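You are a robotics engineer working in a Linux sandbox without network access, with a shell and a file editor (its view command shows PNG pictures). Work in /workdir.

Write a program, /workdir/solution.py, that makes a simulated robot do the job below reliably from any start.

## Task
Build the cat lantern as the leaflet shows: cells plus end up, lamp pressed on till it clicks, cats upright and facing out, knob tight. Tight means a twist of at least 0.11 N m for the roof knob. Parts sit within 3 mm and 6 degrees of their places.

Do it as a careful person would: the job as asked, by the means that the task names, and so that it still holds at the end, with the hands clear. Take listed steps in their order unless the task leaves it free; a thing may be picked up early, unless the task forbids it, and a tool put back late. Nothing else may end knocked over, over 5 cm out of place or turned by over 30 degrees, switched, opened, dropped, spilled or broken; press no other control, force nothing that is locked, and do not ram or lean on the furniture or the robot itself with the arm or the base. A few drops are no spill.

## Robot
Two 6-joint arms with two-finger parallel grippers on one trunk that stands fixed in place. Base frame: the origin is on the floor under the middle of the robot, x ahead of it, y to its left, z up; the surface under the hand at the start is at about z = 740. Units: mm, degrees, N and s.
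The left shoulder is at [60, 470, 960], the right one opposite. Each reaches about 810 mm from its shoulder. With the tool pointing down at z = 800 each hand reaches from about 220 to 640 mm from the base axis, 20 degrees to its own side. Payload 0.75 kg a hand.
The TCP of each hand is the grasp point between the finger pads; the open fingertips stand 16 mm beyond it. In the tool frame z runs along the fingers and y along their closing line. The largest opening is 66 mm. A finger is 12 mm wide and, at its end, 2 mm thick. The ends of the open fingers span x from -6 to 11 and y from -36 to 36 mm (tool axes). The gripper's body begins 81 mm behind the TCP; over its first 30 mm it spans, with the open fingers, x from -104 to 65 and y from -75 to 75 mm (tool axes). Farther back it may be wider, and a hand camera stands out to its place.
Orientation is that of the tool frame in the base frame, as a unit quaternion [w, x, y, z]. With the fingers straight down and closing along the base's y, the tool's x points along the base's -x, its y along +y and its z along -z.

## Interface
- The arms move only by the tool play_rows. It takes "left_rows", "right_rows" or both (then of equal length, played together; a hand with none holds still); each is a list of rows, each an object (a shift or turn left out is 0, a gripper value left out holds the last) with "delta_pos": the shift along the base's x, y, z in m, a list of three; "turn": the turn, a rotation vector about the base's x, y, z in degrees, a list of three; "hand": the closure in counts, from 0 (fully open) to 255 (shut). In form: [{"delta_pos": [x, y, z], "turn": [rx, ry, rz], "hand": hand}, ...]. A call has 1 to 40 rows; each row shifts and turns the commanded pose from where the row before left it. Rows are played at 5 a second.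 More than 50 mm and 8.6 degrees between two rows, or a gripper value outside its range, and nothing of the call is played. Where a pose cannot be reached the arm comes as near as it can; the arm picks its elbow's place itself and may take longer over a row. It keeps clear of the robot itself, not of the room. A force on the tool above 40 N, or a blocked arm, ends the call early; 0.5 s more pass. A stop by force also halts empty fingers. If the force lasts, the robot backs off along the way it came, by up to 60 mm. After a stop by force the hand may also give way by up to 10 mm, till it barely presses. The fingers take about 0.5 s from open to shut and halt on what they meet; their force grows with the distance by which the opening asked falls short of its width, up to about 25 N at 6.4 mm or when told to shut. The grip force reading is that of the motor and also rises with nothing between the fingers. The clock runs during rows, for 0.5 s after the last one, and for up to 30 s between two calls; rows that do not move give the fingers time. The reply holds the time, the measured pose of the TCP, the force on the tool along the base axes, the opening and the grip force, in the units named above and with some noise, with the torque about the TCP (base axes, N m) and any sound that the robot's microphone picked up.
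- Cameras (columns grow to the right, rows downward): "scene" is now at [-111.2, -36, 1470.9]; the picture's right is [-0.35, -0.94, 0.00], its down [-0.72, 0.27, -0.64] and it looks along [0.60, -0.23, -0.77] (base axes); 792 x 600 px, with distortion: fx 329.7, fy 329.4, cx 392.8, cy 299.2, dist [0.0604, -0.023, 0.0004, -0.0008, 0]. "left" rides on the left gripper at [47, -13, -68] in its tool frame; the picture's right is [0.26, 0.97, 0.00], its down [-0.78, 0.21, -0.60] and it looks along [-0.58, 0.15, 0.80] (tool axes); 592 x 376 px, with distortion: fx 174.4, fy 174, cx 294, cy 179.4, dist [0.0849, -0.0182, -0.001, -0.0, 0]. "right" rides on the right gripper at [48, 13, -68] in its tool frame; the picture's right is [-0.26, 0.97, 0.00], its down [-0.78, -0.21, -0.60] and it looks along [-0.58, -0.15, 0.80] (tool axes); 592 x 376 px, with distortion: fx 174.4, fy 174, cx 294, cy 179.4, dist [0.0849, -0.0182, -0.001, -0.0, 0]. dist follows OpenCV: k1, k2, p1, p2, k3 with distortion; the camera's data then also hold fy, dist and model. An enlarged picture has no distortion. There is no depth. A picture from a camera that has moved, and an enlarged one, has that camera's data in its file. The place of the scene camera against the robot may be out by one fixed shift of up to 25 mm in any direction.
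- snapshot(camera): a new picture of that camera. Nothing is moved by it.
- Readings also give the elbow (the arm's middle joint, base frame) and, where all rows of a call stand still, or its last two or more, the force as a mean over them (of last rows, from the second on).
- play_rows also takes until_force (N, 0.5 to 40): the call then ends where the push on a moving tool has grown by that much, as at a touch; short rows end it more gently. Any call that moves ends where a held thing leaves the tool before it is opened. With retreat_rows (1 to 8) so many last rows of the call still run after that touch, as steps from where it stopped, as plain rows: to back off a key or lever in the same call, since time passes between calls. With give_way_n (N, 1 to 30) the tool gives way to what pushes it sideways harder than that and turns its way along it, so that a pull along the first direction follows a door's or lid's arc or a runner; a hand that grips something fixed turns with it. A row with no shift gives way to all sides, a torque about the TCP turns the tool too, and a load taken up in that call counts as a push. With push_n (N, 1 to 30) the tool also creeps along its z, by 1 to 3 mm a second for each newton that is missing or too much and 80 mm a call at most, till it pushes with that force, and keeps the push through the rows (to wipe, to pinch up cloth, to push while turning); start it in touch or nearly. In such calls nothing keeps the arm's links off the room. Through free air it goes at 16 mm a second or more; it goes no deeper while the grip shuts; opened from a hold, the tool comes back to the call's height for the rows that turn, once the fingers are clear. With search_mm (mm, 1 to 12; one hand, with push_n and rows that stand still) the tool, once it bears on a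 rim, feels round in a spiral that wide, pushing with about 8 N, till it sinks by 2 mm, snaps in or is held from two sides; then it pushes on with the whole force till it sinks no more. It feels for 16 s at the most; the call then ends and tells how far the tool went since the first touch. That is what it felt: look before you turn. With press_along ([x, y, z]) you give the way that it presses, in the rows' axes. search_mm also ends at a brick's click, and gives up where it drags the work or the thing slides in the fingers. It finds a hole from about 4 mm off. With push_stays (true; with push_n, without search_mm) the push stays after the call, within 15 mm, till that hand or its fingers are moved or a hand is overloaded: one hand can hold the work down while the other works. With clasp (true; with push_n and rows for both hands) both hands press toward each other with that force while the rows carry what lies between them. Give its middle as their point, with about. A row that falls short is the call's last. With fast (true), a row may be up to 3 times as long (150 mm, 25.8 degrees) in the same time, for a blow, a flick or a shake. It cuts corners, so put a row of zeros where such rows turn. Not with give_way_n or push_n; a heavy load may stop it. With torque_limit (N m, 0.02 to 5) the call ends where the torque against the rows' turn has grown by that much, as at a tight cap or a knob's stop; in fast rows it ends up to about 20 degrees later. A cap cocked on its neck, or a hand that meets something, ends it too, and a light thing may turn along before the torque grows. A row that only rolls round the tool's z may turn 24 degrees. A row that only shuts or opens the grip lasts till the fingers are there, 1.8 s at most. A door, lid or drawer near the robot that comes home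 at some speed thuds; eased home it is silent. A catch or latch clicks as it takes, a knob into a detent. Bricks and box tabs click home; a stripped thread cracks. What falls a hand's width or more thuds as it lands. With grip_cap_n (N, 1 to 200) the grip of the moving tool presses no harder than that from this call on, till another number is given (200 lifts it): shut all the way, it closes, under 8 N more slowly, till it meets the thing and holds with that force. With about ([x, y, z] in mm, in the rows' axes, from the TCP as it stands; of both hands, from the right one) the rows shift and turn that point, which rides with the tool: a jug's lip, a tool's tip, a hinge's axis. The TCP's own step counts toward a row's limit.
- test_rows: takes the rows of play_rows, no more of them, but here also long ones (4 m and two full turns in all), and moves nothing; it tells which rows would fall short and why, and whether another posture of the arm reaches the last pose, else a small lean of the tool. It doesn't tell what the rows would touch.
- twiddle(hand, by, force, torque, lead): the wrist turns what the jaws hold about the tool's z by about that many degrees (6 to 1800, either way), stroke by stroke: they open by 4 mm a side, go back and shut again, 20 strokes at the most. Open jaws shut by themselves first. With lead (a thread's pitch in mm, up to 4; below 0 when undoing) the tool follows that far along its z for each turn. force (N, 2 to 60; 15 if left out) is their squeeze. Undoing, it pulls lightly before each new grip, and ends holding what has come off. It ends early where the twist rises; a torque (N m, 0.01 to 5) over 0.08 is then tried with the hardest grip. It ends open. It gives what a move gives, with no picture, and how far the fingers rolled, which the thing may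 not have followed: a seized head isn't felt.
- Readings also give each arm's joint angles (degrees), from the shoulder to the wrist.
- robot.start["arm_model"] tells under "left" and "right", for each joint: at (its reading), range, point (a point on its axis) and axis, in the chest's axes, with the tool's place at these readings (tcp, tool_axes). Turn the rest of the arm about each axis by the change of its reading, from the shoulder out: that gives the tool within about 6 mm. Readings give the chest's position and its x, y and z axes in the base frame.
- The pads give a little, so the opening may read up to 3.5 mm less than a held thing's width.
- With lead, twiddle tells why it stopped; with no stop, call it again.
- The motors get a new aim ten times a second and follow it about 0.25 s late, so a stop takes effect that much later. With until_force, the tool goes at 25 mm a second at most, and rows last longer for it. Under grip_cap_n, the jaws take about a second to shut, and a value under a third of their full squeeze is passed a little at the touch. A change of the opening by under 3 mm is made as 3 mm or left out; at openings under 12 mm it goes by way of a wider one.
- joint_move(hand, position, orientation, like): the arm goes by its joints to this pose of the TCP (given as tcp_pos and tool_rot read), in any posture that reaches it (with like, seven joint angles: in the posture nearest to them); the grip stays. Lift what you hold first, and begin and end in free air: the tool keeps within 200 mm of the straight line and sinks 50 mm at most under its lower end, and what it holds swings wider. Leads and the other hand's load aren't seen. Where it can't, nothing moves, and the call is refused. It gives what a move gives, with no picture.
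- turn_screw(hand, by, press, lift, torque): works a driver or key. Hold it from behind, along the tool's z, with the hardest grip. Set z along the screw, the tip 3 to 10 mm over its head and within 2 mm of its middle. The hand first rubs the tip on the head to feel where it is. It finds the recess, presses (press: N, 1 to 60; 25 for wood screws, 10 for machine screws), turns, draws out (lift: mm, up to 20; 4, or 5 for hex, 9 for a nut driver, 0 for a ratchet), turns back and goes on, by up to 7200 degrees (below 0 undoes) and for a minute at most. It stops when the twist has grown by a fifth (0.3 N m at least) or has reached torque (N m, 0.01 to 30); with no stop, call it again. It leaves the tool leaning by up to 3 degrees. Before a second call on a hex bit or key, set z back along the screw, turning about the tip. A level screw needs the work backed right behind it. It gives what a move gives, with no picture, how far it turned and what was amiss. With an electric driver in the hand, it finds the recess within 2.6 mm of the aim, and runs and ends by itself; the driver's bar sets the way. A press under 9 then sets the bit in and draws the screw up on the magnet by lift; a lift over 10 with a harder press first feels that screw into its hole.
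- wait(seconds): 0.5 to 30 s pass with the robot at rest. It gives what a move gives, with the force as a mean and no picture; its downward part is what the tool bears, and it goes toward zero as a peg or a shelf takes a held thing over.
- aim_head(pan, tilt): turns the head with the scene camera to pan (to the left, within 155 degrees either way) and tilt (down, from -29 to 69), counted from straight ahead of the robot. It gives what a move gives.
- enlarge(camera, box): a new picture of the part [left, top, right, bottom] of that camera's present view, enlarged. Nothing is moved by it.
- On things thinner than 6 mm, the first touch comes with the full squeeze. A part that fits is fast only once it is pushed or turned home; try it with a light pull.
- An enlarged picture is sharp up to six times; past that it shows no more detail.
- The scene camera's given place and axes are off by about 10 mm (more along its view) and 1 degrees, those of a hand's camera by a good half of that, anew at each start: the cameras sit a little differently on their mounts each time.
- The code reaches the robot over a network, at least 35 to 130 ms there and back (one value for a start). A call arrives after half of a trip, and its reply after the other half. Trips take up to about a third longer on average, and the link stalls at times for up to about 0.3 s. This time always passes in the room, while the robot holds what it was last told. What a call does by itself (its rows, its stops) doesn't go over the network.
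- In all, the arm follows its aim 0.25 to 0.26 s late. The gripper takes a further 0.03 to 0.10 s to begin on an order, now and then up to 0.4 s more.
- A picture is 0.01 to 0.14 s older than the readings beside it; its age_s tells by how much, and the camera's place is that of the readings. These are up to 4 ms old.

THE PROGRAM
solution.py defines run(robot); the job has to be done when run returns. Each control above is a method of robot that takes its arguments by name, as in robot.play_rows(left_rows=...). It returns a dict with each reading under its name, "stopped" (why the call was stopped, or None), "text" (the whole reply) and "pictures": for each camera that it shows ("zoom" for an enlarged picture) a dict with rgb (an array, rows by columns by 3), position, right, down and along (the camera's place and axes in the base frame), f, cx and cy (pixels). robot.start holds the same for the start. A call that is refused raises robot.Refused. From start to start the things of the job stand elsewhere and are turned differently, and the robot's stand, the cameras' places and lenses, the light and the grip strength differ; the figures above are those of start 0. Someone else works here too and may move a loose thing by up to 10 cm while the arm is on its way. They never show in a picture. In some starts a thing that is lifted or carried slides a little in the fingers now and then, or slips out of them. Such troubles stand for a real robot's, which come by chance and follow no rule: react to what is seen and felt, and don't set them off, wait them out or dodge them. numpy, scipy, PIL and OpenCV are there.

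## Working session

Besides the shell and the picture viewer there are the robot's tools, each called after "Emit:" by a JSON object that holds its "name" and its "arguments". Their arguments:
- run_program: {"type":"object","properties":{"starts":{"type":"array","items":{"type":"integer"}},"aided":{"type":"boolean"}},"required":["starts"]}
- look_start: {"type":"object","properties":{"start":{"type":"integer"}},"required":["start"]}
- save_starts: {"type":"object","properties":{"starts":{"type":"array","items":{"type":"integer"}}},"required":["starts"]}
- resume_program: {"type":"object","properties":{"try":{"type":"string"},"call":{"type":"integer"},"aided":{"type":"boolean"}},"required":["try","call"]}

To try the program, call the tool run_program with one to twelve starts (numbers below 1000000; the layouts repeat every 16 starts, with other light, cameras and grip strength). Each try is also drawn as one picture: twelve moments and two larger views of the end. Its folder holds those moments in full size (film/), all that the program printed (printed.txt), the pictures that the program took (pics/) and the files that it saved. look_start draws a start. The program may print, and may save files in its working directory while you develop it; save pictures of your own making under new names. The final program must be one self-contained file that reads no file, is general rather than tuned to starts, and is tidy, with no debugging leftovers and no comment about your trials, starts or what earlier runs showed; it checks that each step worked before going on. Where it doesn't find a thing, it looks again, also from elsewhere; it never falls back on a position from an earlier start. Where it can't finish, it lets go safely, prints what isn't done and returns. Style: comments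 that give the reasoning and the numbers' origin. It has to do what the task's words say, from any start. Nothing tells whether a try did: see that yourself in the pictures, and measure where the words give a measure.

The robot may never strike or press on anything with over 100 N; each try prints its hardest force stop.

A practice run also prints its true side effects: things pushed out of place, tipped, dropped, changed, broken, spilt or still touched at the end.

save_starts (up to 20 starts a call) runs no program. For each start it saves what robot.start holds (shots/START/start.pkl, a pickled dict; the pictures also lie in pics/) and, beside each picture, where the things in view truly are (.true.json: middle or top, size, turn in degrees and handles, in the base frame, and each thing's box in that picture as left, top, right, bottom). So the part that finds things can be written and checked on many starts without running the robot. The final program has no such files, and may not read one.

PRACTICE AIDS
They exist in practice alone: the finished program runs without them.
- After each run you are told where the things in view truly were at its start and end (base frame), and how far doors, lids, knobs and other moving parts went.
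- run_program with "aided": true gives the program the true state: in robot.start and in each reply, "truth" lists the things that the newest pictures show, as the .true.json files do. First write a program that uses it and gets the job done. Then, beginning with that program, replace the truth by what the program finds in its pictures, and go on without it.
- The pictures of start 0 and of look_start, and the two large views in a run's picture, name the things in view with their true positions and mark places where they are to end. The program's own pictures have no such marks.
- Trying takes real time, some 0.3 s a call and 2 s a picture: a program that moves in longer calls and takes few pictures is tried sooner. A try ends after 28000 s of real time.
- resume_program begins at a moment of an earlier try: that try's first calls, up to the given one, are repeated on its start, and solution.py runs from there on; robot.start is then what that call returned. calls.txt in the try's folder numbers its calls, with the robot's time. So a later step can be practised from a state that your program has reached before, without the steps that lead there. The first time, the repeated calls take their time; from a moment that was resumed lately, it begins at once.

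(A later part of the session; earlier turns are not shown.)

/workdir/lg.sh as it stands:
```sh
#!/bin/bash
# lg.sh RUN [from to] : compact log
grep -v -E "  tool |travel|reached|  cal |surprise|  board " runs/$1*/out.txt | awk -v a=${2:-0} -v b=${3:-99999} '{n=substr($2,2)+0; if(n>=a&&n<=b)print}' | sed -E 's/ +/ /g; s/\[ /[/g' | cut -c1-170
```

```bash
cd /workdir && cat src/60_bench.py
```

```text
# ---------------------------------------------------------------- looking and moving at the bench

class Trouble(Exception):
    """A step did not work."""


UPRIGHT = pose(R=turn(Y * 180))                  # the tool pointing straight down


def pointing(azimuth, tilt, roll=0):
    """The tool's axes when it leans out by tilt toward azimuth, rolled about its own z."""
    return about(2, azimuth) @ about(1, 180 - tilt) @ about(2, roll)


def around(point, size):
    """The corners of a box that reaches so far from a point."""
    return point + (np.indices((2, 2, 2)).reshape(3, -1).T * 2 - 1) * np.array(size)


class Bench:
    """The robot, the board before it and the things that are known to be there."""

    def __init__(self, robot):
        self.robot = robot
        self.arms = [Arm(robot, 'right'), Arm(robot, 'left')]
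        self.eye = Frame(np.eye(4))
        self.deck = Frame(np.eye(4), shape=DECK)
        self.board, self.base = Frame(at(), shape=BOARD), Frame(at(), shape=BASE)
        self.leaflet = Frame(at(*LEAFLET_REST), shape=WEDGE)
        self.parts, self.surveyed = kit_in_holders(), False

    def other(self, arm):
        return self.arms[arm is self.arms[0]]

    def solids(self):
        return [self.board, self.base, self.deck, *self.parts, *self.arms[0].body, *self.arms[1].body]

    def room(self, without=(), besides=()):
        things = [p for p in self.parts if p.parent is None and p not in without]
        return Room([self.board, self.base, self.deck, self.leaflet, *things, *besides])

    def look(self, arm, points=None, most=6):
        """A picture from an arm's camera, or the scene camera, enlarged on these points."""
        name, camera = (arm.side, arm.camera) if arm else ('scene', self.eye)
        lens = self.robot.start['pictures'][name]
        size = np.array(lens['rgb'].shape[1::-1])
        middle, half = size / 2, size / 2
        if points is not None:
            seen = carry(inv(camera.place()), points)
            flat = np.clip(seen[:, :2] / np.maximum(seen[:, 2:], 1), -2, 2)
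            pixels = flat * (1 + lens['dist'][0] * (flat ** 2).sum(1, keepdims=True)) * lens['f']
            pixels = np.clip(pixels + [lens['cx'], lens['cy']], 0, size)
            half = half * np.clip(((np.ptp(pixels, axis=0) + 12) / size).max(), 1 / most, 1)
            middle = np.clip((pixels.min(0) + pixels.max(0)) / 2, half, size - half)
        reply = self.robot.enlarge(camera=name, box=np.round(np.r_[middle - half, middle + half]).astype(int).tolist())
        return View(reply['pictures']['zoom'], camera)

    def rest_joints(self, arm):
        """Beside the board's end and high over it, where the arm hides nothing from the scene camera."""
        return joints_for(pose((235, 20 * arm.sign, 110), pointing(0, 10)))

    def rest(self, arm):
        if np.abs(arm.q - self.rest_joints(arm)).max() > 3:
            self.travel(arm, self.rest_joints(arm))

    def passable(self, arm, path, room, crowd, berth):
        """Whether the arm and what it holds keep clear along these joint readings, by this share of the margins."""
        poses = np.array([arm.tool_at(q) for q in path])
        tips, roots, palm = hand_points(arm.side, arm.width)
        load = [carry(p.T, p.points) for p in self.parts if p.parent is arm.tool]
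        forearms = np.array([T @ arm.wrist(q) for T, q in zip(poses, path)])
        bodies = [(poses, np.concatenate([tips[::3], roots, *load]), 4), (poses, palm, 6), (forearms, FOREARM_POINTS, 10)]
        # Fast rows cut corners, so the farther from its ends, the wider a berth the path needs.
        gone = norm(poses[:, None, :3, 3] - poses[[0, -1], :3, 3], axis=2).min(1)
        for frames, points, least in bodies:
            for far, margin in ((-1, least), (15, 8), (30, 12), (45, 18)):
                if not room.clear(frames[1:][gone[1:] > far], points, int(margin * berth)).all():
                    return False
            placed = points[::3] @ frames[:, :3, :3].transpose(0, 2, 1) + frames[:, None, :3, 3]
            gaps = crowd.query(placed, distance_upper_bound=41)[0].min(1)
            if (gaps < np.clip(gone * 0.6, 10, 40) * berth)[1:].any():
                return False
        return True

    def travel(self, arm, goal):
        """Takes an arm to these joint readings: straight if it can, else over the things or round them."""
        room, other = self.room(), self.other(arm)
        crowd = cKDTree(np.concatenate(
            [carry(other.tool.T, np.concatenate(hand_points(other.side, other.width))),
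             carry(other.forearm.T, FOREARM_POINTS),
             *(carry(p.place(), p.points) for p in self.parts if p.parent is other.tool)]))

        def moved(q, rise, back):
            T = arm.tool_at(q)
            for inward in range(0, 200, 15):
                near = arm.joints(shifted(T, Z * rise - T[:3, 2] * back - inward * heading(q[0])))
                if near[2] > LOWEST[2]:
                    break
            return np.clip(near, LOWEST, HIGHEST)

        detours = [[]]
        for rise, back in ((50, 0), (0, 70), (100, 0), (50, 120), (160, 0)):
            first, last = moved(arm.q, rise, back), moved(goal, rise, back)
            detours += [[first], [last], [first, last]]
        detours += [[first, self.rest_joints(arm), last] for first, last in detours[3::3]]
        # Among tall things the hand may have to go and come along its fingers.
        outs, ins = ([], [moved(arm.q, 0, 35)]), ([goal], [moved(goal, 0, 35), goal])
        routes = [out + detour + last for detour in detours for out in outs for last in ins]
        arm.goal = goal
        # Where there is no wide way, a narrow one is taken slowly.
        for berth, stops in ((berth, stops) for berth in (1, 0.5) for stops in routes):
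            # About 10 mm lie between the checked poses, by how far a degree of each joint takes the hand.
            path = np.concatenate([np.linspace(a, b, int(np.abs((b - a) * [9, 9, 7, 4, 4, 2]).max() / 10) + 2)[1:]
                                   for a, b in zip([arm.q] + stops, stops)])
            if self.passable(arm, np.r_[[arm.q], path], room, crowd, berth):
                #dbg dbg('travel',arm.side,len(stops),goal,'NARROW'*(berth<1))
                if arm.swing(stops, berth ** 1.5)['stopped']:
                    raise Trouble(f'the {arm.side} arm met something on its way')
                return
        raise Trouble(f'no clear way for the {arm.side} arm')

    def find_board(self):
        """Clears the view, and finds the board with the scene camera."""
        for arm in self.arms:
            arm.swing([self.rest_joints(arm)])
        self.robot.aim_head(pan=0, tilt=50)
        for _ in range(3):
            picture = self.robot.enlarge(camera='scene', box=[132, 90, 660, 490])['pictures']['zoom']
            # The search spans 220 mm round the middle of both arms' reach, over a table 740 mm high.
            self.eye.T = at(-430, 60, TABLE_Z - 740) @ camera_pose(picture)
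            things = [self.board, self.base, *self.parts]
            if register(View(picture, self.eye), self.eye, things, [], 220) > 0.45:
                break
        else:
            raise Trouble('the board with the kit is not in view')
        self.find_leaflet(View(picture, self.eye))
        self.deck.T = self.eye.T @ inv(camera_pose(picture))
        self.deck.T = at(*self.deck.T[:2, 3], TABLE_Z - 740, bearing(self.deck.T[:, 0]))
        for arm in self.arms:
            arm.stand = self.deck.T @ arm.shoulder
            arm.update()

    def find_leaflet(self, view):
        """Puts the leaflet in place of the wedge that has stood for it."""
        tries = [Frame(at(*LEAFLET_REST) @ at(y=y), spread((20, 25, 0.3), (0.1, 0.5, 6)), shape=LEAFLET) for y in (-60, 0, 60)]
        fits = [fit([view], [leaflet], [leaflet], self.parts)[0] for leaflet in tries]
        #dbg dbg('leaflet',fits,tries[np.argmax(fits)].T[:3,3])
        if max(fits) > 0.75:
            self.leaflet = tries[np.argmax(fits)]

    def calibrate(self, arm):
        """Looks at the board with the wrist in several postures."""
        things = [self.board, self.base, *self.parts]
        aim = np.array([10, 190, 20] if arm.sign > 0 else [0, -40, 10])
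        outward = bearing(aim - arm.stand[:3, 3])
        for aside, tilt, roll in ((0, 25, 0), (0, 45, 75), (50, 40, -20), (-45, 35, 10), (0, 15, -80), (0, 55, -10)):
            R = pointing(outward + aside * arm.sign, tilt, roll)
            poses = np.array([pose(aim - R[:, 2] * far, R) for far in range(150, 330, 15)])
            good = (room_in_joints(arm.joints(poses)) > 0) & self.room().takes_hand(poses, arm.side, WIDEST, (60, 60, 60))
            if not good.any():
                continue
            self.travel(arm, arm.joints(poses[good][0]))
            view = self.look(arm, around(aim, (110, 110, 20)), most=1.6)
            if arm.sightings:
                arm.tool.cov = arm.tool_doubt()
                agree, _, (arm.tool.cov,) = fit([view], things, [arm.tool], self.solids())
            else:
                agree = register(view, arm.tool, things, arm.body, 100)
            #dbg dbg('cal',arm.side,agree,change_of(arm.tool_at(arm.q),arm.tool.T)); keep(view,things,self.solids(),'cal')
            if agree > 0.45:
                arm.calibrate()
            arm.update()
        if len(arm.sightings) < 4:
            raise Trouble(f'the {arm.side} camera does not make out the board')
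        self.deck.T = arm.base() @ inv(arm.shoulder)

    def vantage(self, arm, point, eyes):
        """Joint readings that put an arm's camera at one of these places, with the point in plain view."""
        outward = bearing(point - arm.stand[:3, 3])
        turns = np.array([pointing(outward + aside, tilt, roll) for aside in (0, -40, 40, -90, 90)
                          for tilt in range(0, 80, 15) for roll in range(-150, 151, 30)])
        poses = np.tile(np.eye(4), (len(eyes), len(turns), 1, 1))
        poses[..., :3, :3] = turns
        poses[..., :3, 3] = np.array(eyes)[:, None] - turns @ arm.camera.T[:3, 3]
        poses = poses.reshape(-1, 4, 4)
        # The fingers fill the picture's lower part, so the point should show well above its middle.
        lenses = poses @ arm.camera.T
        seen = unit(((point - lenses[:, :3, 3])[:, None] @ lenses[:, :3, :3])[:, 0])
        aslant = np.arccos(seen @ unit(np.array([0, -0.42, 1]))) / RAD
        q = arm.joints(poses)
        cost = aslant + 0.1 * np.abs(q - arm.q).max(1) + 10 * (np.arange(len(poses)) // len(turns))
        good = np.flatnonzero((aslant < 20) & (room_in_joints(q) > 0))
        good = good[self.room().takes_hand(poses[good], arm.side, arm.width, (25, 25, 25))]
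        return q[good[np.argmin(cost[good])]] if len(good) else None

    def covers(self):
        return [self.deck, *self.arms[0].body, *self.arms[1].body]

    def known(self):
        return [self.board, self.base, *self.parts] + [self.leaflet] * (self.leaflet.shape is LEAFLET)

    def locate_tool(self, arm, view):
        """Finds an arm's pose from the known things in a view of its camera, and learns from it.

        Returns False if the things should show in the view, but do not.
        """
        arm.tool.cov = arm.tool_doubt() + SCATTER
        things = [self.board, self.base, *(p for p in self.parts if p.parent is None)]
        agree, count, (cov,) = fit([view], things, [arm.tool], self.solids())
        #dbg dbg('  tool',arm.side,agree,count,change_of(arm.tool_at(arm.q),arm.tool.T))
        if agree < 0.45 or count < 150:
            arm.update()
            return count < 150
        seen, arm.tool.cov = arm.camera.place(), cov
        arm.calibrate()
        arm.anchor(seen)
        return True

    def follow_board(self):
        """The board slides under a sideways push of some newtons; then all else moves against it."""
        view = self.look(None, around(0 * Z, (BOARD_X, BOARD_Y, 0)))
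        room = Frame(np.eye(4))
        view.camera = Frame(self.eye.T, parent=room)
        for shift, far in ((1.5, False), (12, False), (5, True)):
            room.T, room.cov = np.eye(4), spread((shift, shift, 0.02), (0.002, 0.002, shift / 6))
            if far:
                room.T = board_offset(view, [self.board, self.base], self.covers(), 120, range(-30, 31, 3))[0]
            agree = fit([view], [self.board, self.base], [room], self.solids())[0]
            if agree > 0.5:
                break
        moved = norm(change_of(np.eye(4), room.T) * [1, 1, 0, 0, 0, BOARD_Y * RAD])
        #dbg if moved>.3 or agree<.6: dbg('  board',agree,change_of(np.eye(4), room.T))
        if agree > 0.5 and moved > 0.7:
            for arm in self.arms:
                arm.shift(room.T)
            beside = [p for p in self.parts if p.parent is None and (np.abs(p.middle()[:2]) > [BOARD_X, BOARD_Y]).any()]
            for thing in [self.eye, self.deck, self.leaflet, *beside]:
                thing.T = room.T @ thing.T

    def overview(self):
        """Enlarged pictures of the whole table from the scene camera, whose pose they refine."""
        for arm in self.arms:
            self.rest(arm)
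        if self.surveyed:
            self.follow_board()
        self.surveyed = True
        views = [self.look(None, around((x, y, 0), (120, 165, 0))).freeze(self.covers())
                 for x in (-125, 85) for y in (-330, 0, 330)]
        for _ in range(2):
            self.eye.cov = transfer(self.eye.T) @ spread(1.5, 0.5) @ transfer(self.eye.T).T
            fit(views, [self.board, self.base, *self.parts], [self.eye], [], wide=False)
        return views

    def near_view(self, arm, point, eyes, size):
        """A view round a point from the first of these places that an arm's camera reaches, in a list; else none."""
        q = self.vantage(arm, point, eyes)
        if q is None:
            return []
        self.rest(self.other(arm))
        self.travel(arm, q)
        view = self.look(arm, around(point, size), most=3)
        self.locate_tool(arm, view)
        return [note_light(view.freeze(self.covers()), self.board, self.known())]

    def views_from_above(self, points):
        """Views of these points of the table, each taken by the nearer arm."""
        views = []
        for arm in self.arms:
            for point in (np.array([x, y, 10]) for x, y in points if (y > 50) == (arm.sign > 0)):
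                home = unit((arm.stand[:3, 3] - point) * [1, 1, 0])
                views += self.near_view(arm, point, [point + Z * 220 + home * k for k in (0, 50, 100, 160)], (125, 125, 20))
        return views

    def second_look(self, part):
        """A slanting view of a part from near by, from a side where little hides it."""
        room, points, middle = Room(self.known()), carry(part.T, part.points[::7]), part.middle()

        def hidden(eye):
            lines = points + np.linspace(0.02, 1, 60)[:, None, None] * (eye - points)
            return round((room.height(lines) > lines[..., 2]).any(0).mean(), 1)

        eyes = sorted((middle + (110 + part.shape.radius) * unit(heading(azimuth) + Z * slope)
                       for slope in (1, 2) for azimuth in range(0, 360, 30)), key=hidden)
        arms = sorted(self.arms, key=lambda arm: norm(arm.stand[:3, 3] - middle))
        size = 30 + part.shape.radius
        return self.near_view(arms[0], middle, eyes, size) or self.near_view(arms[1], middle, eyes, size)

    def search(self, wanted, hints=()):
        """Finds parts of the wanted kinds.  hints are parts in poses where one may well be; it looks there first."""
        wanted, found, doubtful, checked = list(wanted), [], [], []
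        points = [(x, y) for x, ys in ((-150, (-300, -70, 140, 350)), (90, (-300, -70, 140, 300, 420))) for y in ys]
        for hint in hints:
            hint.cov = doubt_at(hint, 1.5, (2, 2, 6))
        if hints:
            points.sort(key=lambda point: norm(point - hints[0].middle()[:2]))
        elsewhere = [(x, y) for x in (-190, -30, 140) for y in (-400, -185, 35, 245, 450)]
        tiles = [note_light(view, self.board, self.known()) for view in self.overview()]
        views = list(tiles)

        def is_new(part, others):
            return part.kind in wanted and not any(overlap(part, other) for other in others)

        def take(searched, least, hints):
            """True parts mostly rate over 0.6, and false ones under 0.48."""
            room = Room([thing for thing in self.known() if thing not in found])
            for seen, part in identify(wanted, searched, views, self.known(), room, hints) if wanted else []:
                if seen > least and is_new(part, self.parts):
                    #dbg dbg('found',part.kind.name,seen,part.middle(),angle_between(part.T[:3,2],Z))
                    wanted.remove(part.kind)
                    self.parts.append(part)
                    found.append(part)
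                elif seen > 0.25:
                    doubtful.append((seen, part))

        for batch in (points[:2], points[2:], elsewhere) if hints else (points, elsewhere):
            above = self.views_from_above(batch) if wanted else []
            views += above
            for k, searched in enumerate([tiles] + [[view] for view in above]):
                take(searched, 0.56, () if k else hints)
            most = len(checked) + 2 + 2 * len(wanted)
            for seen, part in sorted(doubtful, key=lambda guess: -guess[0]):
                if len(checked) < most and is_new(part, self.parts + [c for c in checked if c.kind is part.kind]):
                    #dbg dbg('doubtful',part.kind.name,seen,part.middle(),angle_between(part.T[:3,2],Z))
                    checked.append(part)
                    near = self.second_look(part)
                    #dbg for v in near: keep(v,[part],self.known(),'second')
                    views += near
                    take(near, 0.5, [part])
        take(views, 0.42, hints)
        if wanted:
            raise Trouble(f'a {wanted[0].name} is nowhere to be seen')
        return found

    def measure(self, arm, part, guesses, bearers=(), focus=None):
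        """Measures a part against an arm's tool; returns whether it is made out.

        guesses are poses with their covariances, the likeliest first; a later one has to fit clearly
        better.  The hand's camera gives the finest measure across its view, and the scene camera the depth.
        """
        part.T = guesses[0][0]
        wide = self.look(arm, around(part.middle(), 110), most=1.6)
        if not self.locate_tool(arm, wide):
            self.follow_board()
            self.locate_tool(arm, wide)
        points = np.concatenate([carry(part.place() @ inv(part.T) @ T, part.points[::5]) for T, _ in guesses])
        views = [self.look(None, points), self.look(arm, np.r_[points, around(part.middle(), 20)], most=5)]
        if focus is not None:
            views.append(self.look(arm, focus, most=5))
        # The scene camera's pose was found on the board, and holds less well high over it.
        eye = views[0].camera = Frame(self.eye.T, spread(0.3 + max(part.middle()[2], 0) / 300, 0.001))
        solids, weights = self.solids(), [0.5, 1, 1][:len(views)]

        def agreement():
            agree = [Outline(view, [part], solids).agreement() for view in views]
            #dbg part.note=[(round(float(a.mean()),2),len(a)) for a in agree if len(a)]
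            return np.dot(weights, [a.sum() for a in agree]) / (np.dot(weights, [len(a) for a in agree]) + 15)

        tried = []
        for part.T, part.cov in guesses:
            fit(views, [part], [part], solids)
            tried.append((agreement() - 0.05 * bool(tried), part.T, part.cov))
            if max(t[0] for t in tried) > (0.6 if tried[1:] else 0.82):
                break
        _, part.T, part.cov = max(tried, key=lambda t: t[0])
        for bearer in bearers:
            fit(views, [bearer], [bearer], solids)
        arm.tool.cov = SCATTER
        things = [self.board, self.base, part, *bearers]
        fit(views + [wide], things, [arm.tool, eye, part, *bearers], solids, wide=False)
        arm.anchor(arm.camera.place())
        seen = agreement() > 0.42
        #dbg dbg('  measure',part.kind.name,part.note,np.array([t[0] for t in tried]),change_of(guesses[0][0],part.T))
        #dbg for v in views: keep(v,things,solids,part.kind.name)
        if not seen:
            part.T = guesses[0][0]
        return seen
```

```bash
cd /workdir && cat mont.py; python mont.py pics/m.png 4 0.8 runs/020_start64/o0328_99.jpg runs/020_start64/o0328_100.jpg runs/020_start64/o0365_113.jpg runs/020_start64/o0365_114.jpg runs/020_start64/o0373_115.jpg runs/020_start64/o0373_116.jpg runs/020_start64/o0588_186.jpg runs/020_start64/o0588_187.jpg runs/020_start64/o0772_244.jpg runs/020_start64/o0772_245.jpg runs/020_start64/o0777_246.jpg runs/020_start64/o0777_247.jpg; ls runs/019_start51 | head -3; ./lg.sh 019_start51 | tail -40
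```

```text
#!/usr/bin/env python3
"""mont.py out cols scale files..."""
import sys
from PIL import Image, ImageDraw
out=sys.argv[1]; cols=int(sys.argv[2]); sc=float(sys.argv[3]); fs=sys.argv[4:]
ims=[Image.open(f).convert('RGB') for f in fs]
ims=[i.resize((int(i.width*sc),int(i.height*sc)),Image.LANCZOS) for i in ims]
w=max(i.width for i in ims); h=max(i.height for i in ims)
rows=(len(ims)+cols-1)//cols
W=Image.new('RGB',(w*cols,h*rows))
for k,i in enumerate(ims):
    ImageDraw.Draw(i).text((3,3),fs[k].split('/')[-1],fill=(0,255,0))
    W.paste(i,((k%cols)*w,(k//cols)*h))
W.save(out)
calls.txt
film
film.png
 951.5 #747 BLOCKED post
 953.1 #749 down 17 0 [0.64 0.16 1.7 ] [2.2 -3.9 -2.5]
 953.1 #753 measure post [(0.41, 547), (0.46, 221)] [-0.06 -0.05 0.07 -0.08 0.1 0.06]
 953.1 #757 measure post [(0.41, 548), (0.47, 223)] [-0.09 -0.07 0.02 -0.11 0.14 0.05]
 953.1 #757 TROUBLE the post cannot be made out in the hand
 953.1 #757 bring left 13.01 0 inf 13.16
 963.9 #761 measure post [(0.43, 555)] [-0.78 -0.85 -0.05 -0.7 0.67 0.21]
 963.9 #764 measure post [(0.42, 554)] [-0.73 -0.83 -0.1 -0.73 0.68 0.17]
 963.9 #764 TROUBLE the post cannot be made out in the hand
 963.9 #764 bring left 17.01 0 inf 13.16
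 977.2 #768 measure post [(0.58, 254), (0.38, 529)] [-3.6 -4.05 -0.08 -2.19 2.02 0.05]
 977.2 #771 measure post [(0.59, 263), (0.37, 532)] [-3.61 -4.03 -0.15 -2.31 2.15 0.1 ]
 977.2 #771 TROUBLE the post cannot be made out in the hand
 977.2 #771 bring left 21.01 0 inf 13.19
 989.5 #775 measure post [(0.49, 377), (0.51, 516)] [0.11 -0.11 -0.14 -0.4 0.22 -1.25]
 995.7 #780 measure post [(0.45, 370), (0.62, 432)] [0.75 -0.55 1.14 0.75 -0.29 -0.91]
1001.6 #783 gripped post 15.30 [0.28 -0.04 0.31 0.02 -0.05 0.13] [7.8 6.1 1.1]
1005.5 #788 measure post [(0.53, 335), (0.41, 465)] [-0.01 -0.52 0.09 -0.47 0.26 -0.87]
1010.3 #789 bring right inf 0 inf 6.72
1013.1 #793 measure post [(0.77, 274), (0.5, 493)] [0.3 -0.28 -0.05 -0.22 -0.31 -0.01]
1023.4 #798 measure post [(0.65, 271), (0.41, 532)] [0.21 -0.55 0.52 0.88 -0.32 0.35]
1025.8 #802 measure post [(0.64, 267), (0.53, 530)] [-0.63 -0.84 0.85 -0.9 0.63 -0.22]
1032.0 #805 gripped post 15.60 [0.66 0.43 -0.71 0.12 -0.07 -0.16] [-2.7 1.3 -0.5]
1035.8 #810 measure post [(0.55, 274), (0.35, 578)] [1.11 0.12 -0.48 -0.12 -1.08 1.22]
1035.8 #813 measure post [(0.52, 275), (0.36, 580)] [1.05 0.02 -0.62 -0.24 -0.97 1.11]
1035.8 #813 TROUBLE the post cannot be made out in the hand
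1035.8 #813 bring left 0.17 0 inf inf
1046.2 #817 measure post [(0.3, 105), (0.42, 530)] [1.26 0.36 -0.84 -0.21 -0.86 1.67]
1046.2 #820 measure post [(0.31, 108), (0.4, 533)] [1.16 0.33 -0.97 -0.33 -0.64 1.57]
1046.2 #820 TROUBLE the post cannot be made out in the hand
1046.2 #820 bring left 4.16 0 inf inf
1050.7 #824 measure post [(0.29, 107), (0.41, 535)] [1.16 0.43 -0.77 -0.18 -0.76 2.05]
1050.7 #827 measure post [(0.33, 104), (0.41, 530)] [1.03 0.18 -0.91 -0.45 -0.53 1.9 ]
1050.7 #827 TROUBLE the post cannot be made out in the hand
1050.7 #827 bring left 8.15 0 inf 13.28
1064.1 #831 measure post [(0.3, 105), (0.39, 533)] [1.23 0.56 -0.76 0.02 -0.84 1.65]
1064.1 #834 measure post [(0.34, 106), (0.39, 533)] [1.13 0.48 -0.84 -0.12 -0.71 2.01]
1064.1 #834 TROUBLE the post cannot be made out in the hand
1064.1 #834 GAVE UP the post cannot be made out in the hand
1087.5 #839 END real 2597 cpu 216
```

```bash
cd /workdir && cat src/30_vision.py src/20_shapes.py src/52_parts.py
```

```text
# ---------------------------------------------------------------- seeing
# Poses are measured by laying the edges of the shapes over those of a picture.

class Frame:
    """An uncertain pose in a parent frame (the board, if none), and the shape that stands there."""

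    def __init__(self, T, cov=None, parent=None, shape=None):
        self.T, self.cov, self.parent, self.shape = T, cov, parent, shape

    def place(self):
        return self.T if self.parent is None else self.parent.place() @ self.T

    def rides_on(self, other):
        return self is other or self.parent is not None and self.parent.rides_on(other)

    def attach(self, parent):
        self.T = self.place() if parent is None else inv(parent.place()) @ self.place()
        self.parent = parent


class View:
    """An enlarged picture (these have no distortion) and the frame of its camera."""

    def __init__(self, picture, camera):
        self.camera, self.covers, self.light = camera, [], np.zeros(3)
        self.f, self.centre = picture['f'], np.array([picture['cx'], picture['cy']])
        smooth = cv2.GaussianBlur(np.asarray(picture['rgb'], np.float32), (0, 0), 0.9)
        self.smooth, self.size = cv2.convertScaleAbs(smooth), np.array(smooth.shape[1::-1])
        # Whole numbers spare memory; the slopes count in sixteenths of a grey level a pixel.
        self.gx, self.gy = (np.int16(np.round(cv2.Sobel(smooth, cv2.CV_32F, k, 1 - k, scale=2))) for k in (1, 0))
        # Most pixels lie on no edge, so the median slope is the camera's grain.
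        self.faint = max(32.0, 2.5 * float(np.median(np.hypot(self.gx[::3, ::3], self.gy[::3, ::3]))))
        self.found = self.distances = None

    def freeze(self, covers):
        """Makes the view fit to keep: notes where its camera and the robot's own parts now are."""
        self.camera = Frame(self.camera.place()) if self.camera.parent else self.camera
        self.covers = [Frame(thing.place(), shape=thing.shape) for thing in covers]
        return self

    def pixels(self, points):
        """Where points given in the camera's axes show."""
        return points[..., :2] / np.maximum(points[..., 2:], 1e-6) * self.f + self.centre

    def project(self, points):
        return self.pixels(carry(inv(self.camera.place()), points))

    def rays(self, pixels):
        flat = (np.asarray(pixels, float) - self.centre) / self.f
        return np.concatenate([flat, np.ones_like(flat[..., :1])], -1)

    def on_level(self, pixels, z):
        """The points at height z that these pixels show."""
        T = self.camera.place()
        way = self.rays(pixels) @ T[:3, :3].T
        return T[:3, 3] + way * ((z - T[2, 3]) / way[..., 2:])

    def inside(self, pixels, border=4):
        return ((pixels > border) & (pixels < self.size - 1 - border)).all(-1)

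    def read(self, image, pixels):
        grid = np.asarray(pixels, np.float32).reshape(len(pixels), -1, 2)
        values = cv2.remap(image, grid, None, cv2.INTER_LINEAR, borderMode=cv2.BORDER_REPLICATE)
        return np.float32(values).reshape(*np.shape(pixels)[:-1], -1)

    def edge_distances(self):
        """For each of 8 directions, every pixel's distance in quarter pixels to the nearest edge that faces that way."""
        if self.distances is None:
            best = np.argmax(np.hypot(self.gx, self.gy), 2)[..., None]
            gx, gy = (np.take_along_axis(g, best, 2)[..., 0] for g in (self.gx, self.gy))
            self.found = cv2.Canny(gx, gy, self.faint, 1.8 * self.faint, L2gradient=True) > 0
            way = np.arctan2(gy, gx) * (8 / np.pi)
            blanks = (np.uint8(~self.found | (np.abs(wrapped(way - k, 8)) > 0.9)) for k in range(8))
            self.distances = np.array([np.uint8(np.minimum(4 * cv2.distanceTransform(blank, cv2.DIST_L2, 3) + 0.5, 255))
                                       for blank in blanks])
        return self.distances

    def surfaces(self, things):
        """The triangles that face the camera within its view, in its axes, and whose they are."""
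        back = inv(self.camera.place())
        low, high = self.rays([[0, 0], self.size])[:, :2]
        found, owners = [np.zeros((0, 3, 3))], [np.zeros((0, 2), int)]
        for k, thing in enumerate(things):
            t = carry(back @ thing.place(), thing.shape.triangles)
            out = (t[..., :2] < low * t[..., 2:]).all(1) | (t[..., :2] > high * t[..., 2:]).all(1)
            keep = np.flatnonzero(~out.any(1))
            keep = keep[(np.cross(t[keep, 0], t[keep, 1]) * t[keep, 2]).sum(1) < 0]
            found.append(t[keep])
            owners.append(np.c_[np.full(len(keep), k), keep])
        return np.concatenate(found), np.concatenate(owners)

    def covered(self, things):
        """A picture that is 1 where these things show."""
        mask = np.zeros(self.size[::-1], np.uint8)
        for corners in self.surfaces(things)[0]:
            kept = []
            for a, b in zip(corners, np.roll(corners, -1, axis=0)):
                kept += [a] if a[2] > 5 else []
                kept += [a + (b - a) * (5 - a[2]) / (b[2] - a[2])] if (a[2] > 5) != (b[2] > 5) else []
            if kept:
                cv2.fillConvexPoly(mask, np.round(self.pixels(np.array(kept))).astype(np.int32), 1)
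        return mask

    def cast(self, triangles, pixels):
        """The depth of the nearest of these triangles at each pixel, and its index (-1 for none)."""
        rays = self.rays(pixels).astype(np.float32)
        sides = np.cross(triangles, np.roll(triangles, -1, axis=1))
        volume = (sides[:, 0] * triangles[:, 2]).sum(1)
        walls = unit(sides).astype(np.float32)
        depth, index = np.full(len(rays), np.inf), np.full(len(rays), -1)
        for start in range(0, len(rays), 1000):
            i, j = np.nonzero(np.logical_and.reduce([rays[start:start + 1000] @ walls[:, k].T <= 0
                                                     for k in range(3)]))
            i += start
            far = volume[j] / np.minimum((rays[i] * sides[j].sum(1)).sum(1), -1e-9)
            order = np.argsort(-far)
            depth[i[order]], index[i[order]] = far[order], j[order]
        return depth, index


class Outline:
    """Points along those edges of some things that a view should show."""

    def __init__(self, view, things, others, most=700, whole=False):
        self.view, self.things = view, things
        back = inv(view.camera.place())
        ends, owner = [], []
        for k, thing in enumerate(things):
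            T, shape = back @ thing.place(), thing.shape
            e = carry(T, shape.edges)
            facing = ((shape.normals @ T[:3, :3].T) * unit(e[:, :1])).sum(2) < 0
            shows = (facing[:, 0] != facing[:, 1]) | (shape.sharp & facing.any(1))
            ends.append(e[shows & (e[..., 2].max(1) > 20)])
            owner.append(np.full(len(ends[-1]), k))
        ends, owner = np.concatenate(ends), np.concatenate(owner)
        # Cut edges short 20 mm before the camera, then space points evenly in the picture.
        for a, b in ((0, 1), (1, 0)):
            near = ends[:, a, 2] < 20
            part = (20 - ends[near, a, 2:]) / (ends[near, b, 2:] - ends[near, a, 2:])
            ends[near, a] += part * (ends[near, b] - ends[near, a])
        px = view.pixels(ends)
        length = norm(px[:, 1] - px[:, 0], axis=1)
        length[(px < 0).all(1).any(1) | (px > view.size).all(1).any(1)] = 0
        total = np.cumsum(length)
        along = np.arange(2, total[-1] if len(total) else 0, 4.0)
        edge = np.searchsorted(total, along)
        part = (1 - (total[edge] - along) / length[edge])[:, None]
        pixels = px[edge, 0] * (1 - part) + px[edge, 1] * part
        keep = np.flatnonzero(view.inside(pixels, 6))
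        keep = keep[::1 + len(keep) // (2 * most)]
        edge, part, pixels = edge[keep], part[keep], pixels[keep]
        depth = 1 / ((1 - part[:, 0]) / ends[edge, 0, 2] + part[:, 0] / ends[edge, 1, 2])
        solid = things if whole else things + [t for t in others if t not in things] + view.covers
        front = view.cast(view.surfaces(solid)[0], pixels)[0]
        keep = np.flatnonzero(front > depth - 0.3)
        edge = edge[keep]
        self.pixels, self.owner = pixels[keep], owner[edge]
        self.points = view.rays(self.pixels) * depth[keep, None]
        self.normal = unit(px[edge, 1] - px[edge, 0]) @ [[0, 1], [-1, 0]]
        # An edge is found to about 0.4 pixel, and the shapes are true to about 0.1 mm.
        self.noise = np.hypot(0.4, 0.1 * view.f / depth[keep])

    def motion(self, free):
        """How each point moves in the picture with a change of the free frames: points x 2 x 6n."""
        view, p = self.view, self.points
        lens = np.zeros((len(p), 2, 3))
        lens[:, 0, 0] = lens[:, 1, 1] = view.f / p[:, 2]
        lens[:, :, 2] = -view.f * p[:, :2] / p[:, 2:] ** 2
        columns = []
        for frame in free:
            T = inv(view.camera.place()) @ frame.place()
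            sign = np.array([int(t.rides_on(frame)) for t in self.things]) - view.camera.rides_on(frame)
            swing = np.cross(T[:3, :3].T, (p - T[:3, 3])[:, None]).transpose(0, 2, 1) * RAD
            columns.append(np.concatenate([lens @ T[:3, :3], lens @ swing], 2) * sign[self.owner, None, None])
        return np.concatenate(columns, 2)

    def candidates(self, reach):
        """The three clearest edges across each point: their offsets in pixels and their weights."""
        view, steps = self.view, np.arange(-reach - 1, reach + 2)
        spots = self.pixels[:, None] + steps[:, None] * self.normal[:, None]
        n, gx, gy = self.normal[:, None, None], view.read(view.gx, spots), view.read(view.gy, spots)
        slope = (gx * n[..., 0] + gy * n[..., 1]) / 1.5
        across = norm(slope, axis=2)[:, 1:-1]
        aslant = norm(gx * n[..., 1] - gy * n[..., 0], axis=2)[:, 1:-1] / 1.5
        # The lens blurs light, which goes about as the square of the grey level; so the edge is
        # where that square is steepest.  The grey level itself is steepest nearer the dark side.
        steep = norm(slope * (view.read(view.smooth, spots) + 10), axis=2)
        a, b, c = steep[:, :-2], steep[:, 1:-1], steep[:, 2:]
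        peak = (b > a) & (b >= c) & (across > view.faint) & (aslant < 0.6 * across)
        offset = steps[1:-1] + 0.5 * (a - c) / np.minimum(a - 2 * b + c, -1e-6) * peak
        weight = peak * across / (across + 3 * view.faint)
        best = np.argsort(-weight, 1)[:, :3]
        return np.take_along_axis(offset, best, 1), np.take_along_axis(weight, best, 1)

    def agreement(self):
        """Which points have an edge of the picture right under them."""
        if not len(self.pixels):
            return np.zeros(0, bool)
        offset, weight = self.candidates(4)
        return ((weight > 0) & (np.abs(offset) < 0.8 + 1.5 * self.noise[:, None])).any(1)


def block_diagonal(blocks):
    M = np.zeros((6 * len(blocks),) * 2)
    for k, b in enumerate(blocks):
        M[6 * k:6 * k + 6, 6 * k:6 * k + 6] = b
    return M


def search(outlines, free, cov):
    """The change, within the reach of cov, that brings the outlines nearest to edges of the pictures.

    Many guesses are scored, and the best ones bred, while the tolerated distance shrinks.
    """
    random = np.random.default_rng(0)
    root = np.linalg.cholesky(cov)
    picks = [slice(None, None, 1 + len(o.pixels) // 220) for o in outlines]
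    moves = [o.motion(free)[pick] @ root for o, pick in zip(outlines, picks)]
    flat = np.concatenate(moves).reshape(-1, len(cov))
    power, axes = np.linalg.eigh(flat.T @ flat / len(flat))
    swing = np.sqrt(np.maximum(power, 1e-9))
    tolerance = 1.5
    while np.prod(np.maximum(1, 2.5 * swing / tolerance)) > 3000:
        tolerance *= 1.15
    guesses = random.standard_normal((4000, len(cov))) * 1.25 * (swing > 0.3 * tolerance)
    guesses[0] = 0
    while True:
        score = -0.004 * (guesses ** 2).sum(1)
        for o, pick, move in zip(outlines, picks, moves):
            distances = o.view.edge_distances()
            way = np.round(np.arctan2(o.normal[pick, 1], o.normal[pick, 0]) * 8 / np.pi).astype(int) % 8
            u, v = (np.clip(np.float32(guesses) @ np.float32(move[:, k] @ axes).T + o.pixels[pick, k] + 0.5,
                            0, o.view.size[k] - 1).astype(np.int32) for k in (0, 1))
            near = distances[way, v, u] / np.float32(4 * tolerance)
            score += (1 / (1 + near * near)).sum(1) / (len(flat) / 2)
        best = guesses[np.argsort(-score)[:50]]
        if tolerance <= 1.5:
            return root @ axes @ best[0]
        jitter = np.minimum(0.7 * tolerance / swing, 0.4)
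        guesses = np.r_[best, np.repeat(best, 24, 0) + random.standard_normal((1200, len(cov))) * jitter]
        tolerance = max(1.5, 0.7 * tolerance)


def fit(views, things, free, others, wide=True):
    """Moves the free frames till the things lie on the pictures' edges, within their covariances.

    Returns the share of the outline that agrees, the number of its points and the new covariances.
    """
    first = [frame.T for frame in free]
    cov = block_diagonal([frame.cov for frame in free])
    prior = np.linalg.inv(cov)
    information = prior
    for reach in ((0,) if wide else ()) + (6, 3):
        outlines = [o for o in (Outline(view, things, others) for view in views) if len(o.pixels) > 5]
        if not outlines:
            return 0.0, 0, [frame.cov for frame in free]
        if reach == 0:
            step = search(outlines, free, cov)
        else:
            J = np.concatenate([(o.motion(free) * o.normal[..., None]).sum(1) for o in outlines])
            offset, weight = (np.concatenate(c) for c in zip(*(o.candidates(reach) for o in outlines)))
            noise = np.concatenate([o.noise for o in outlines])[:, None]
            gone = np.concatenate([change_of(T, frame.T) for T, frame in zip(first, free)])
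            step = np.zeros(len(cov))
            for slack in np.geomspace(reach / 2.5, reach / 8, 7):
                miss = offset - (J @ step)[:, None]
                like = weight * np.exp(-0.5 * miss ** 2 / (slack ** 2 + noise ** 2))
                # Neighbouring points err alike, so about eight of them count as one.
                share = like / (like.sum(1, keepdims=True) + 0.15) / noise ** 2 / 8
                information = prior + (J * share.sum(1)[:, None]).T @ J
                step = np.linalg.solve(information, J.T @ (share * offset).sum(1) - prior @ gone)
        for k, frame in enumerate(free):
            frame.T = nudged(frame.T, step[6 * k:6 * k + 6])
    agree = ((weight > 0) & (np.abs(offset - (J @ step)[:, None]) < 0.6 + 1.5 * noise)).any(1)
    after = np.linalg.inv(information)
    return agree.mean(), len(agree), [after[k:k + 6, k:k + 6] for k in range(0, len(after), 6)]
# ---------------------------------------------------------------- the kit
# Sizes are measured in enlarged pictures of the parts, to about 0.1 mm.  The board's frame has
# its origin on the board under the middle of the lantern's base, x away from the robot, z up.

BROWN, GREY, BLACK, WOOD = (165, 100, 58), (70, 65, 65), (42, 29, 18), (227, 200, 148)
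CREAM, ORANGE, STEEL, WHITE = (188, 159, 120), (235, 180, 85), (195, 190, 185), (215, 210, 202)
BLUE, GOLD, AMBER, YELLOW = (56, 57, 78), (190, 135, 45), (225, 190, 140), (228, 220, 148)

BOARD_X, BOARD_Y, TABLE_Z = 135, 369, -14    # half sizes; the table lies one board's thickness lower
CORNER = 54.0                                # from the lantern's middle to a post
SILL = 20.6                                  # height of the sockets and of the sills between them
CUP = 15.5                                   # from the middle to a cell's cup
POST_HOLDERS = [(-7.8 + 55 * i, 122 + 50 * j) for i in range(3) for j in range(2)]
PANEL_RACKS = [(-7.8 + 55 * i, 245 + 80 * j) for i in range(3) for j in range(2)]
CELL_RINGS = [(-88, 245 + 45 * i) for i in range(3)]
FRAME_REST = (66, -170, 9)


def triangle(flat, apex):
    """A triangle with cut corners, one of them toward -x, by its sides' distances from the middle."""
    y = (apex - flat / 2) / np.sin(60 * RAD)
    return np.array([turn(Z * 120 * k) @ [flat, side * y, 0] for k in range(3) for side in (-1, 1)])[:, :2]


def rib(bevel):
    """The outline of one of a post's three ribs, which lies toward -x between two grooves."""
    radius, groove = 8.5 - bevel, 1.85 + bevel
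    lip = np.arcsin(groove / radius) / RAD
    outer = [radius * heading(a) for a in np.linspace(120 + lip, 240 - lip, 5)]
    return np.array(outer + [turn(Z * 240) @ [3.3, -groove, 0], turn(Z * 120) @ [3.3, groove, 0]])[:, :2]


BASE = joined(
    lathe([(69, 0), (69, 7.1), (68, 8)], BROWN, 6, 30),
    block(6, 42, 8, SILL - 0.1, BROWN).moved(at(CORNER * np.cos(30 * RAD))).around(6),
    loft([(triangle(7.25, 9.25), 8), (triangle(7.25, 9.25), SILL), (triangle(4.95, 6.95), SILL),
          (triangle(4.05, 6.05), SILL - 1.2), (triangle(4.05, 6.05), 8.5)], BROWN).moved(at(CORNER)).around(6, 30),
    lathe([(9.47, 8), (9.47, 26.5), (8.4, 26.5), (7.45, 25.5), (7.45, 8.5)], BROWN).moved(at(CUP)).around(3),
    lathe([(4, 8), (4, 65.5), (3, 66.6)], STEEL, 16))
BOARD = joined(
    block(2 * BOARD_X, 2 * BOARD_Y, TABLE_Z, 0, WOOD),
    block(8.8, 27.6, 0, 7.6, GREY).moved(at(63.4)).around(3),
    *(lathe([(10.4, 0), (10.4, 12.6), (8.3, 12.6), (8.3, 0.5)], GREY, 16).moved(at(*p)) for p in CELL_RINGS),
    *(lathe([(9.9, 0), (9.9, 12.5), (7.5, 12.5), (7.5, 0.5)], GREY, 16).moved(at(*p)) for p in POST_HOLDERS),
    *(loft([(rectangle(10.6, 54.7), 0), (rectangle(10.6, 54.7), 12), (rectangle(4, 47.7), 12),
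            (rectangle(4, 47.7), 0.5)], GREY).moved(at(*p)) for p in PANEL_RACKS))
POST = joined(
    loft([(triangle(3, 5), 0), (triangle(3.9, 5.9), 0.9), (triangle(3.9, 5.9), 11.2)], BLACK),
    loft([(rib(0), 11.2), (rib(0), 83), (rib(0.9), 84)], BLACK).around(3),
    lathe([(3.8, 11.2), (3.8, 84)], BLACK, 6, 30),
    lathe([(2.95, 84), (2.95, 89.3), (1.35, 90.9)], BLACK, 12))
PANEL = block(3.05, 46.4, 0, 70.4, CREAM)
FRAME = joined(
    block(10, 38.5, 0.8, 7.7, ORANGE).moved(at(CORNER * np.cos(30 * RAD))).around(6),
    lathe([(3.4, 1.3), (4.7, 0), (9.05, 0), (9.05, 8), (4.7, 8), (3.4, 6.7), (3.4, 1.3)], ORANGE, 16)
    .moved(at(CORNER)).around(6, 30))
CELL = lathe([(6.4, 0), (7.07, 0.8), (7.07, 34.25), (7.07, 48.85), (6.55, 49.65), (2.75, 49.65), (2.75, 50.2)],
             [BLUE] * 3 + [WHITE] * 3 + [STEEL] * 2)
LAMP = lathe([(4.2, 8), (4.2, 1.1), (5.3, 0), (23.05, 0), (23.05, 8), (9.95, 8), (9.95, 18), (5, 18.2), (5, 19.6)],
             [WHITE] * 8 + [YELLOW] * 2, 32)
DIFFUSER = lathe([(10.5, 13.6), (10.5, 1), (11.5, 0), (13.57, 0), (13.57, 12.6), (12.5, 15.45), (3, 17.3)], AMBER, 32)
KNOB = lathe([(4.3, 9), (4.3, 0), (8.65, 0), (8.95, 0.3), (8.95, 10), (13.3, 12.05), (13.3, 22.1), (8.2, 25.9), (3, 26.4)], GOLD)
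ROOF = joined(
    loft([(slab(38.2, 40.2, -15, 15), 0), (slab(38.2, 41.4, -15, 15), 2), (slab(38.2, 41.4, -15, 15), 6.8)], BROWN).around(6),
    lathe([(68, 6.8), (68, 9.3), (16.05, 33.5), (16.05, 46.3), (15.1, 47.8)], BROWN, 6, 30),
    lathe([(3.9, 47.8), (3.9, 56.4), (3.3, 57)], STEEL, 12))
# ---------------------------------------------------------------- the kinds of parts

ALL_ROUND = [*range(-165, 181, 15), -7, 7]
FROM_ABOVE = [*range(-30, 31, 15), -7, 7]
KNOB_RIM = Z * 17


def pinches(point, width, tilts, yaws=(0,), cost=0):
    """Grips at a point of a part: the tool's pose in the part's frame, the width and a cost.

    The fingers close along the part's y, turned by a yaw; at tilt 0 they come from above.
    """
    turns = np.array([about(2, yaw) @ about(1, 180 - tilt) for yaw in yaws for tilt in tilts])
    return [(G, width, cost) for G in pose(point - turns @ PINCH, turns)]


class Kind:
    """A shape, how often it repeats in a turn about its z, and the ways to lie and to be held.

    From the height entry over its seat it may first touch the lantern; below caught it is surely
    guided, by parts of the kind bearer or else by the base.  Let go, it stays proud mm over its
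    seat; it may be let go at any of the heights in drops over that.
    """

    def __init__(self, name, shape, folds, rests, grips, entry, caught, bearer=None, proud=0, drops=(0,)):
        self.name, self.shape, self.folds = name, shape, folds
        self.entry, self.caught, self.bearer, self.proud, self.drops = entry, caught, bearer, proud, drops
        self.points = sprinkled(shape, 3)
        self.turns = pose(R=about(2, np.arange(folds) * 360 / folds))
        self.rests = [about(2, yaw) @ about(1, tilt) for tilt, yaws in rests for yaw in yaws]
        self.stands = rests[0][0] == 0
        self.grips, self.widths, self.costs = (np.array(column) for column in zip(*grips))


class Part(Frame):
    """A part; it is astray once it has left the place where it was laid out, till it has a seat."""

    def __init__(self, kind, T):
        super().__init__(T, shape=kind.shape)
        self.kind, self.points = kind, kind.points
        self.seat, self.width, self.astray = None, None, False

    def middle(self):
        return carry(self.place(), self.shape.middle)


CELLS = Kind('cell', CELL, 24, [(0, [0]), (90, range(0, 360, 15))],
             [g for z in (41, 25, 10) for g in pinches(Z * z, 14, ALL_ROUND)]
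             + pinches(Z * 45, 14, range(-15, 16, 5), cost=1), 18, 14.2)
LAMPS = Kind('lamp', LAMP, 24, [(0, [0]), (148, range(0, 360, 30))],
             [g for tilt in FROM_ABOVE for g in pinches(Z * (15 + abs(tilt) / 16), 20, [tilt])]
             + pinches(Z * 6.3, 46, ALL_ROUND, cost=2), 7, 3.4, proud=1.3)
DIFFUSERS = Kind('diffuser', DIFFUSER, 24, [(0, [0]), (180, [0]), (90, range(0, 360, 20))],
                 pinches(Z * 9, 27, ALL_ROUND), 11.3, 6.5, LAMPS)
POSTS = Kind('post', POST, 3, [(90, range(0, 360, 10))],
             [g for z in (74, 50, 26) for g in pinches(Z * z, 17, ALL_ROUND, range(0, 120, 15))], 12, 7.9)
PANELS = Kind('panel', PANEL, 1, [(90, range(0, 360, 10)), (-90, range(0, 360, 10))],
              [g for y, z in ((0, 61), (-12, 62), (12, 62), (-14, 44), (14, 44), (-14, 26), (14, 26))
               for g in pinches(Y * y + Z * z, 3, ALL_ROUND + [-52, -37, -22, 22, 37, 52], (90, -90), abs(y) / 30)],
              79.1, 69, POSTS, drops=(0, 8, 16))
FRAMES = Kind('top frame', FRAME, 6, [(0, range(0, 60, 5))],
              pinches(X * CORNER * np.cos(30 * RAD) + Z * 5.5, 10, FROM_ABOVE, (90, -90)), 7, 2.5, POSTS)
ROOFS = Kind('roof', ROOF, 6, [(0, range(0, 60, 5))], pinches(Z * 41.5, 27.7, FROM_ABOVE, [30]), 6.5, 2.8, FRAMES)
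KNOBS = Kind('knob', KNOB, 24, [(0, [0]), (180, [0]), (90, range(0, 360, 20)), (68, range(0, 360, 20))],
             pinches(KNOB_RIM, 26.6, ALL_ROUND), 9.3, 9, ROOFS, proud=7.5)

# The leaflet's steps: the parts' poses in the finished lantern.  A panel's cat is on its -x face.
STEPS = [(CELLS, [at(yaw=120 * k) @ at(CUP, 0, 8.5) for k in range(3)]),
         (LAMPS, [at(z=59.6)]),
         (DIFFUSERS, [at(z=67.9)]),
         (POSTS, [at(yaw=30 + 60 * k) @ at(CORNER, 0, 8.6) for k in range(6)]),
         (PANELS, [at(yaw=60 * k) @ at(CORNER * np.cos(30 * RAD), 0, 20.4, 180) for k in range(6)]),
         (FRAMES, [at(z=92.5)]),
         (ROOFS, [at(z=93.7)]),
         (KNOBS, [at(z=141.3)])]


def kit_in_holders():
    """The parts that come in holders of their own.  The panels lean back in their racks' play."""
    return [Part(FRAMES, at(*FRAME_REST)), *(Part(POSTS, at(*p, 1, -90)) for p in POST_HOLDERS),
            *(Part(PANELS, pose((*p, 0.3), turn(Y * 2.3))) for p in PANEL_RACKS)]
```

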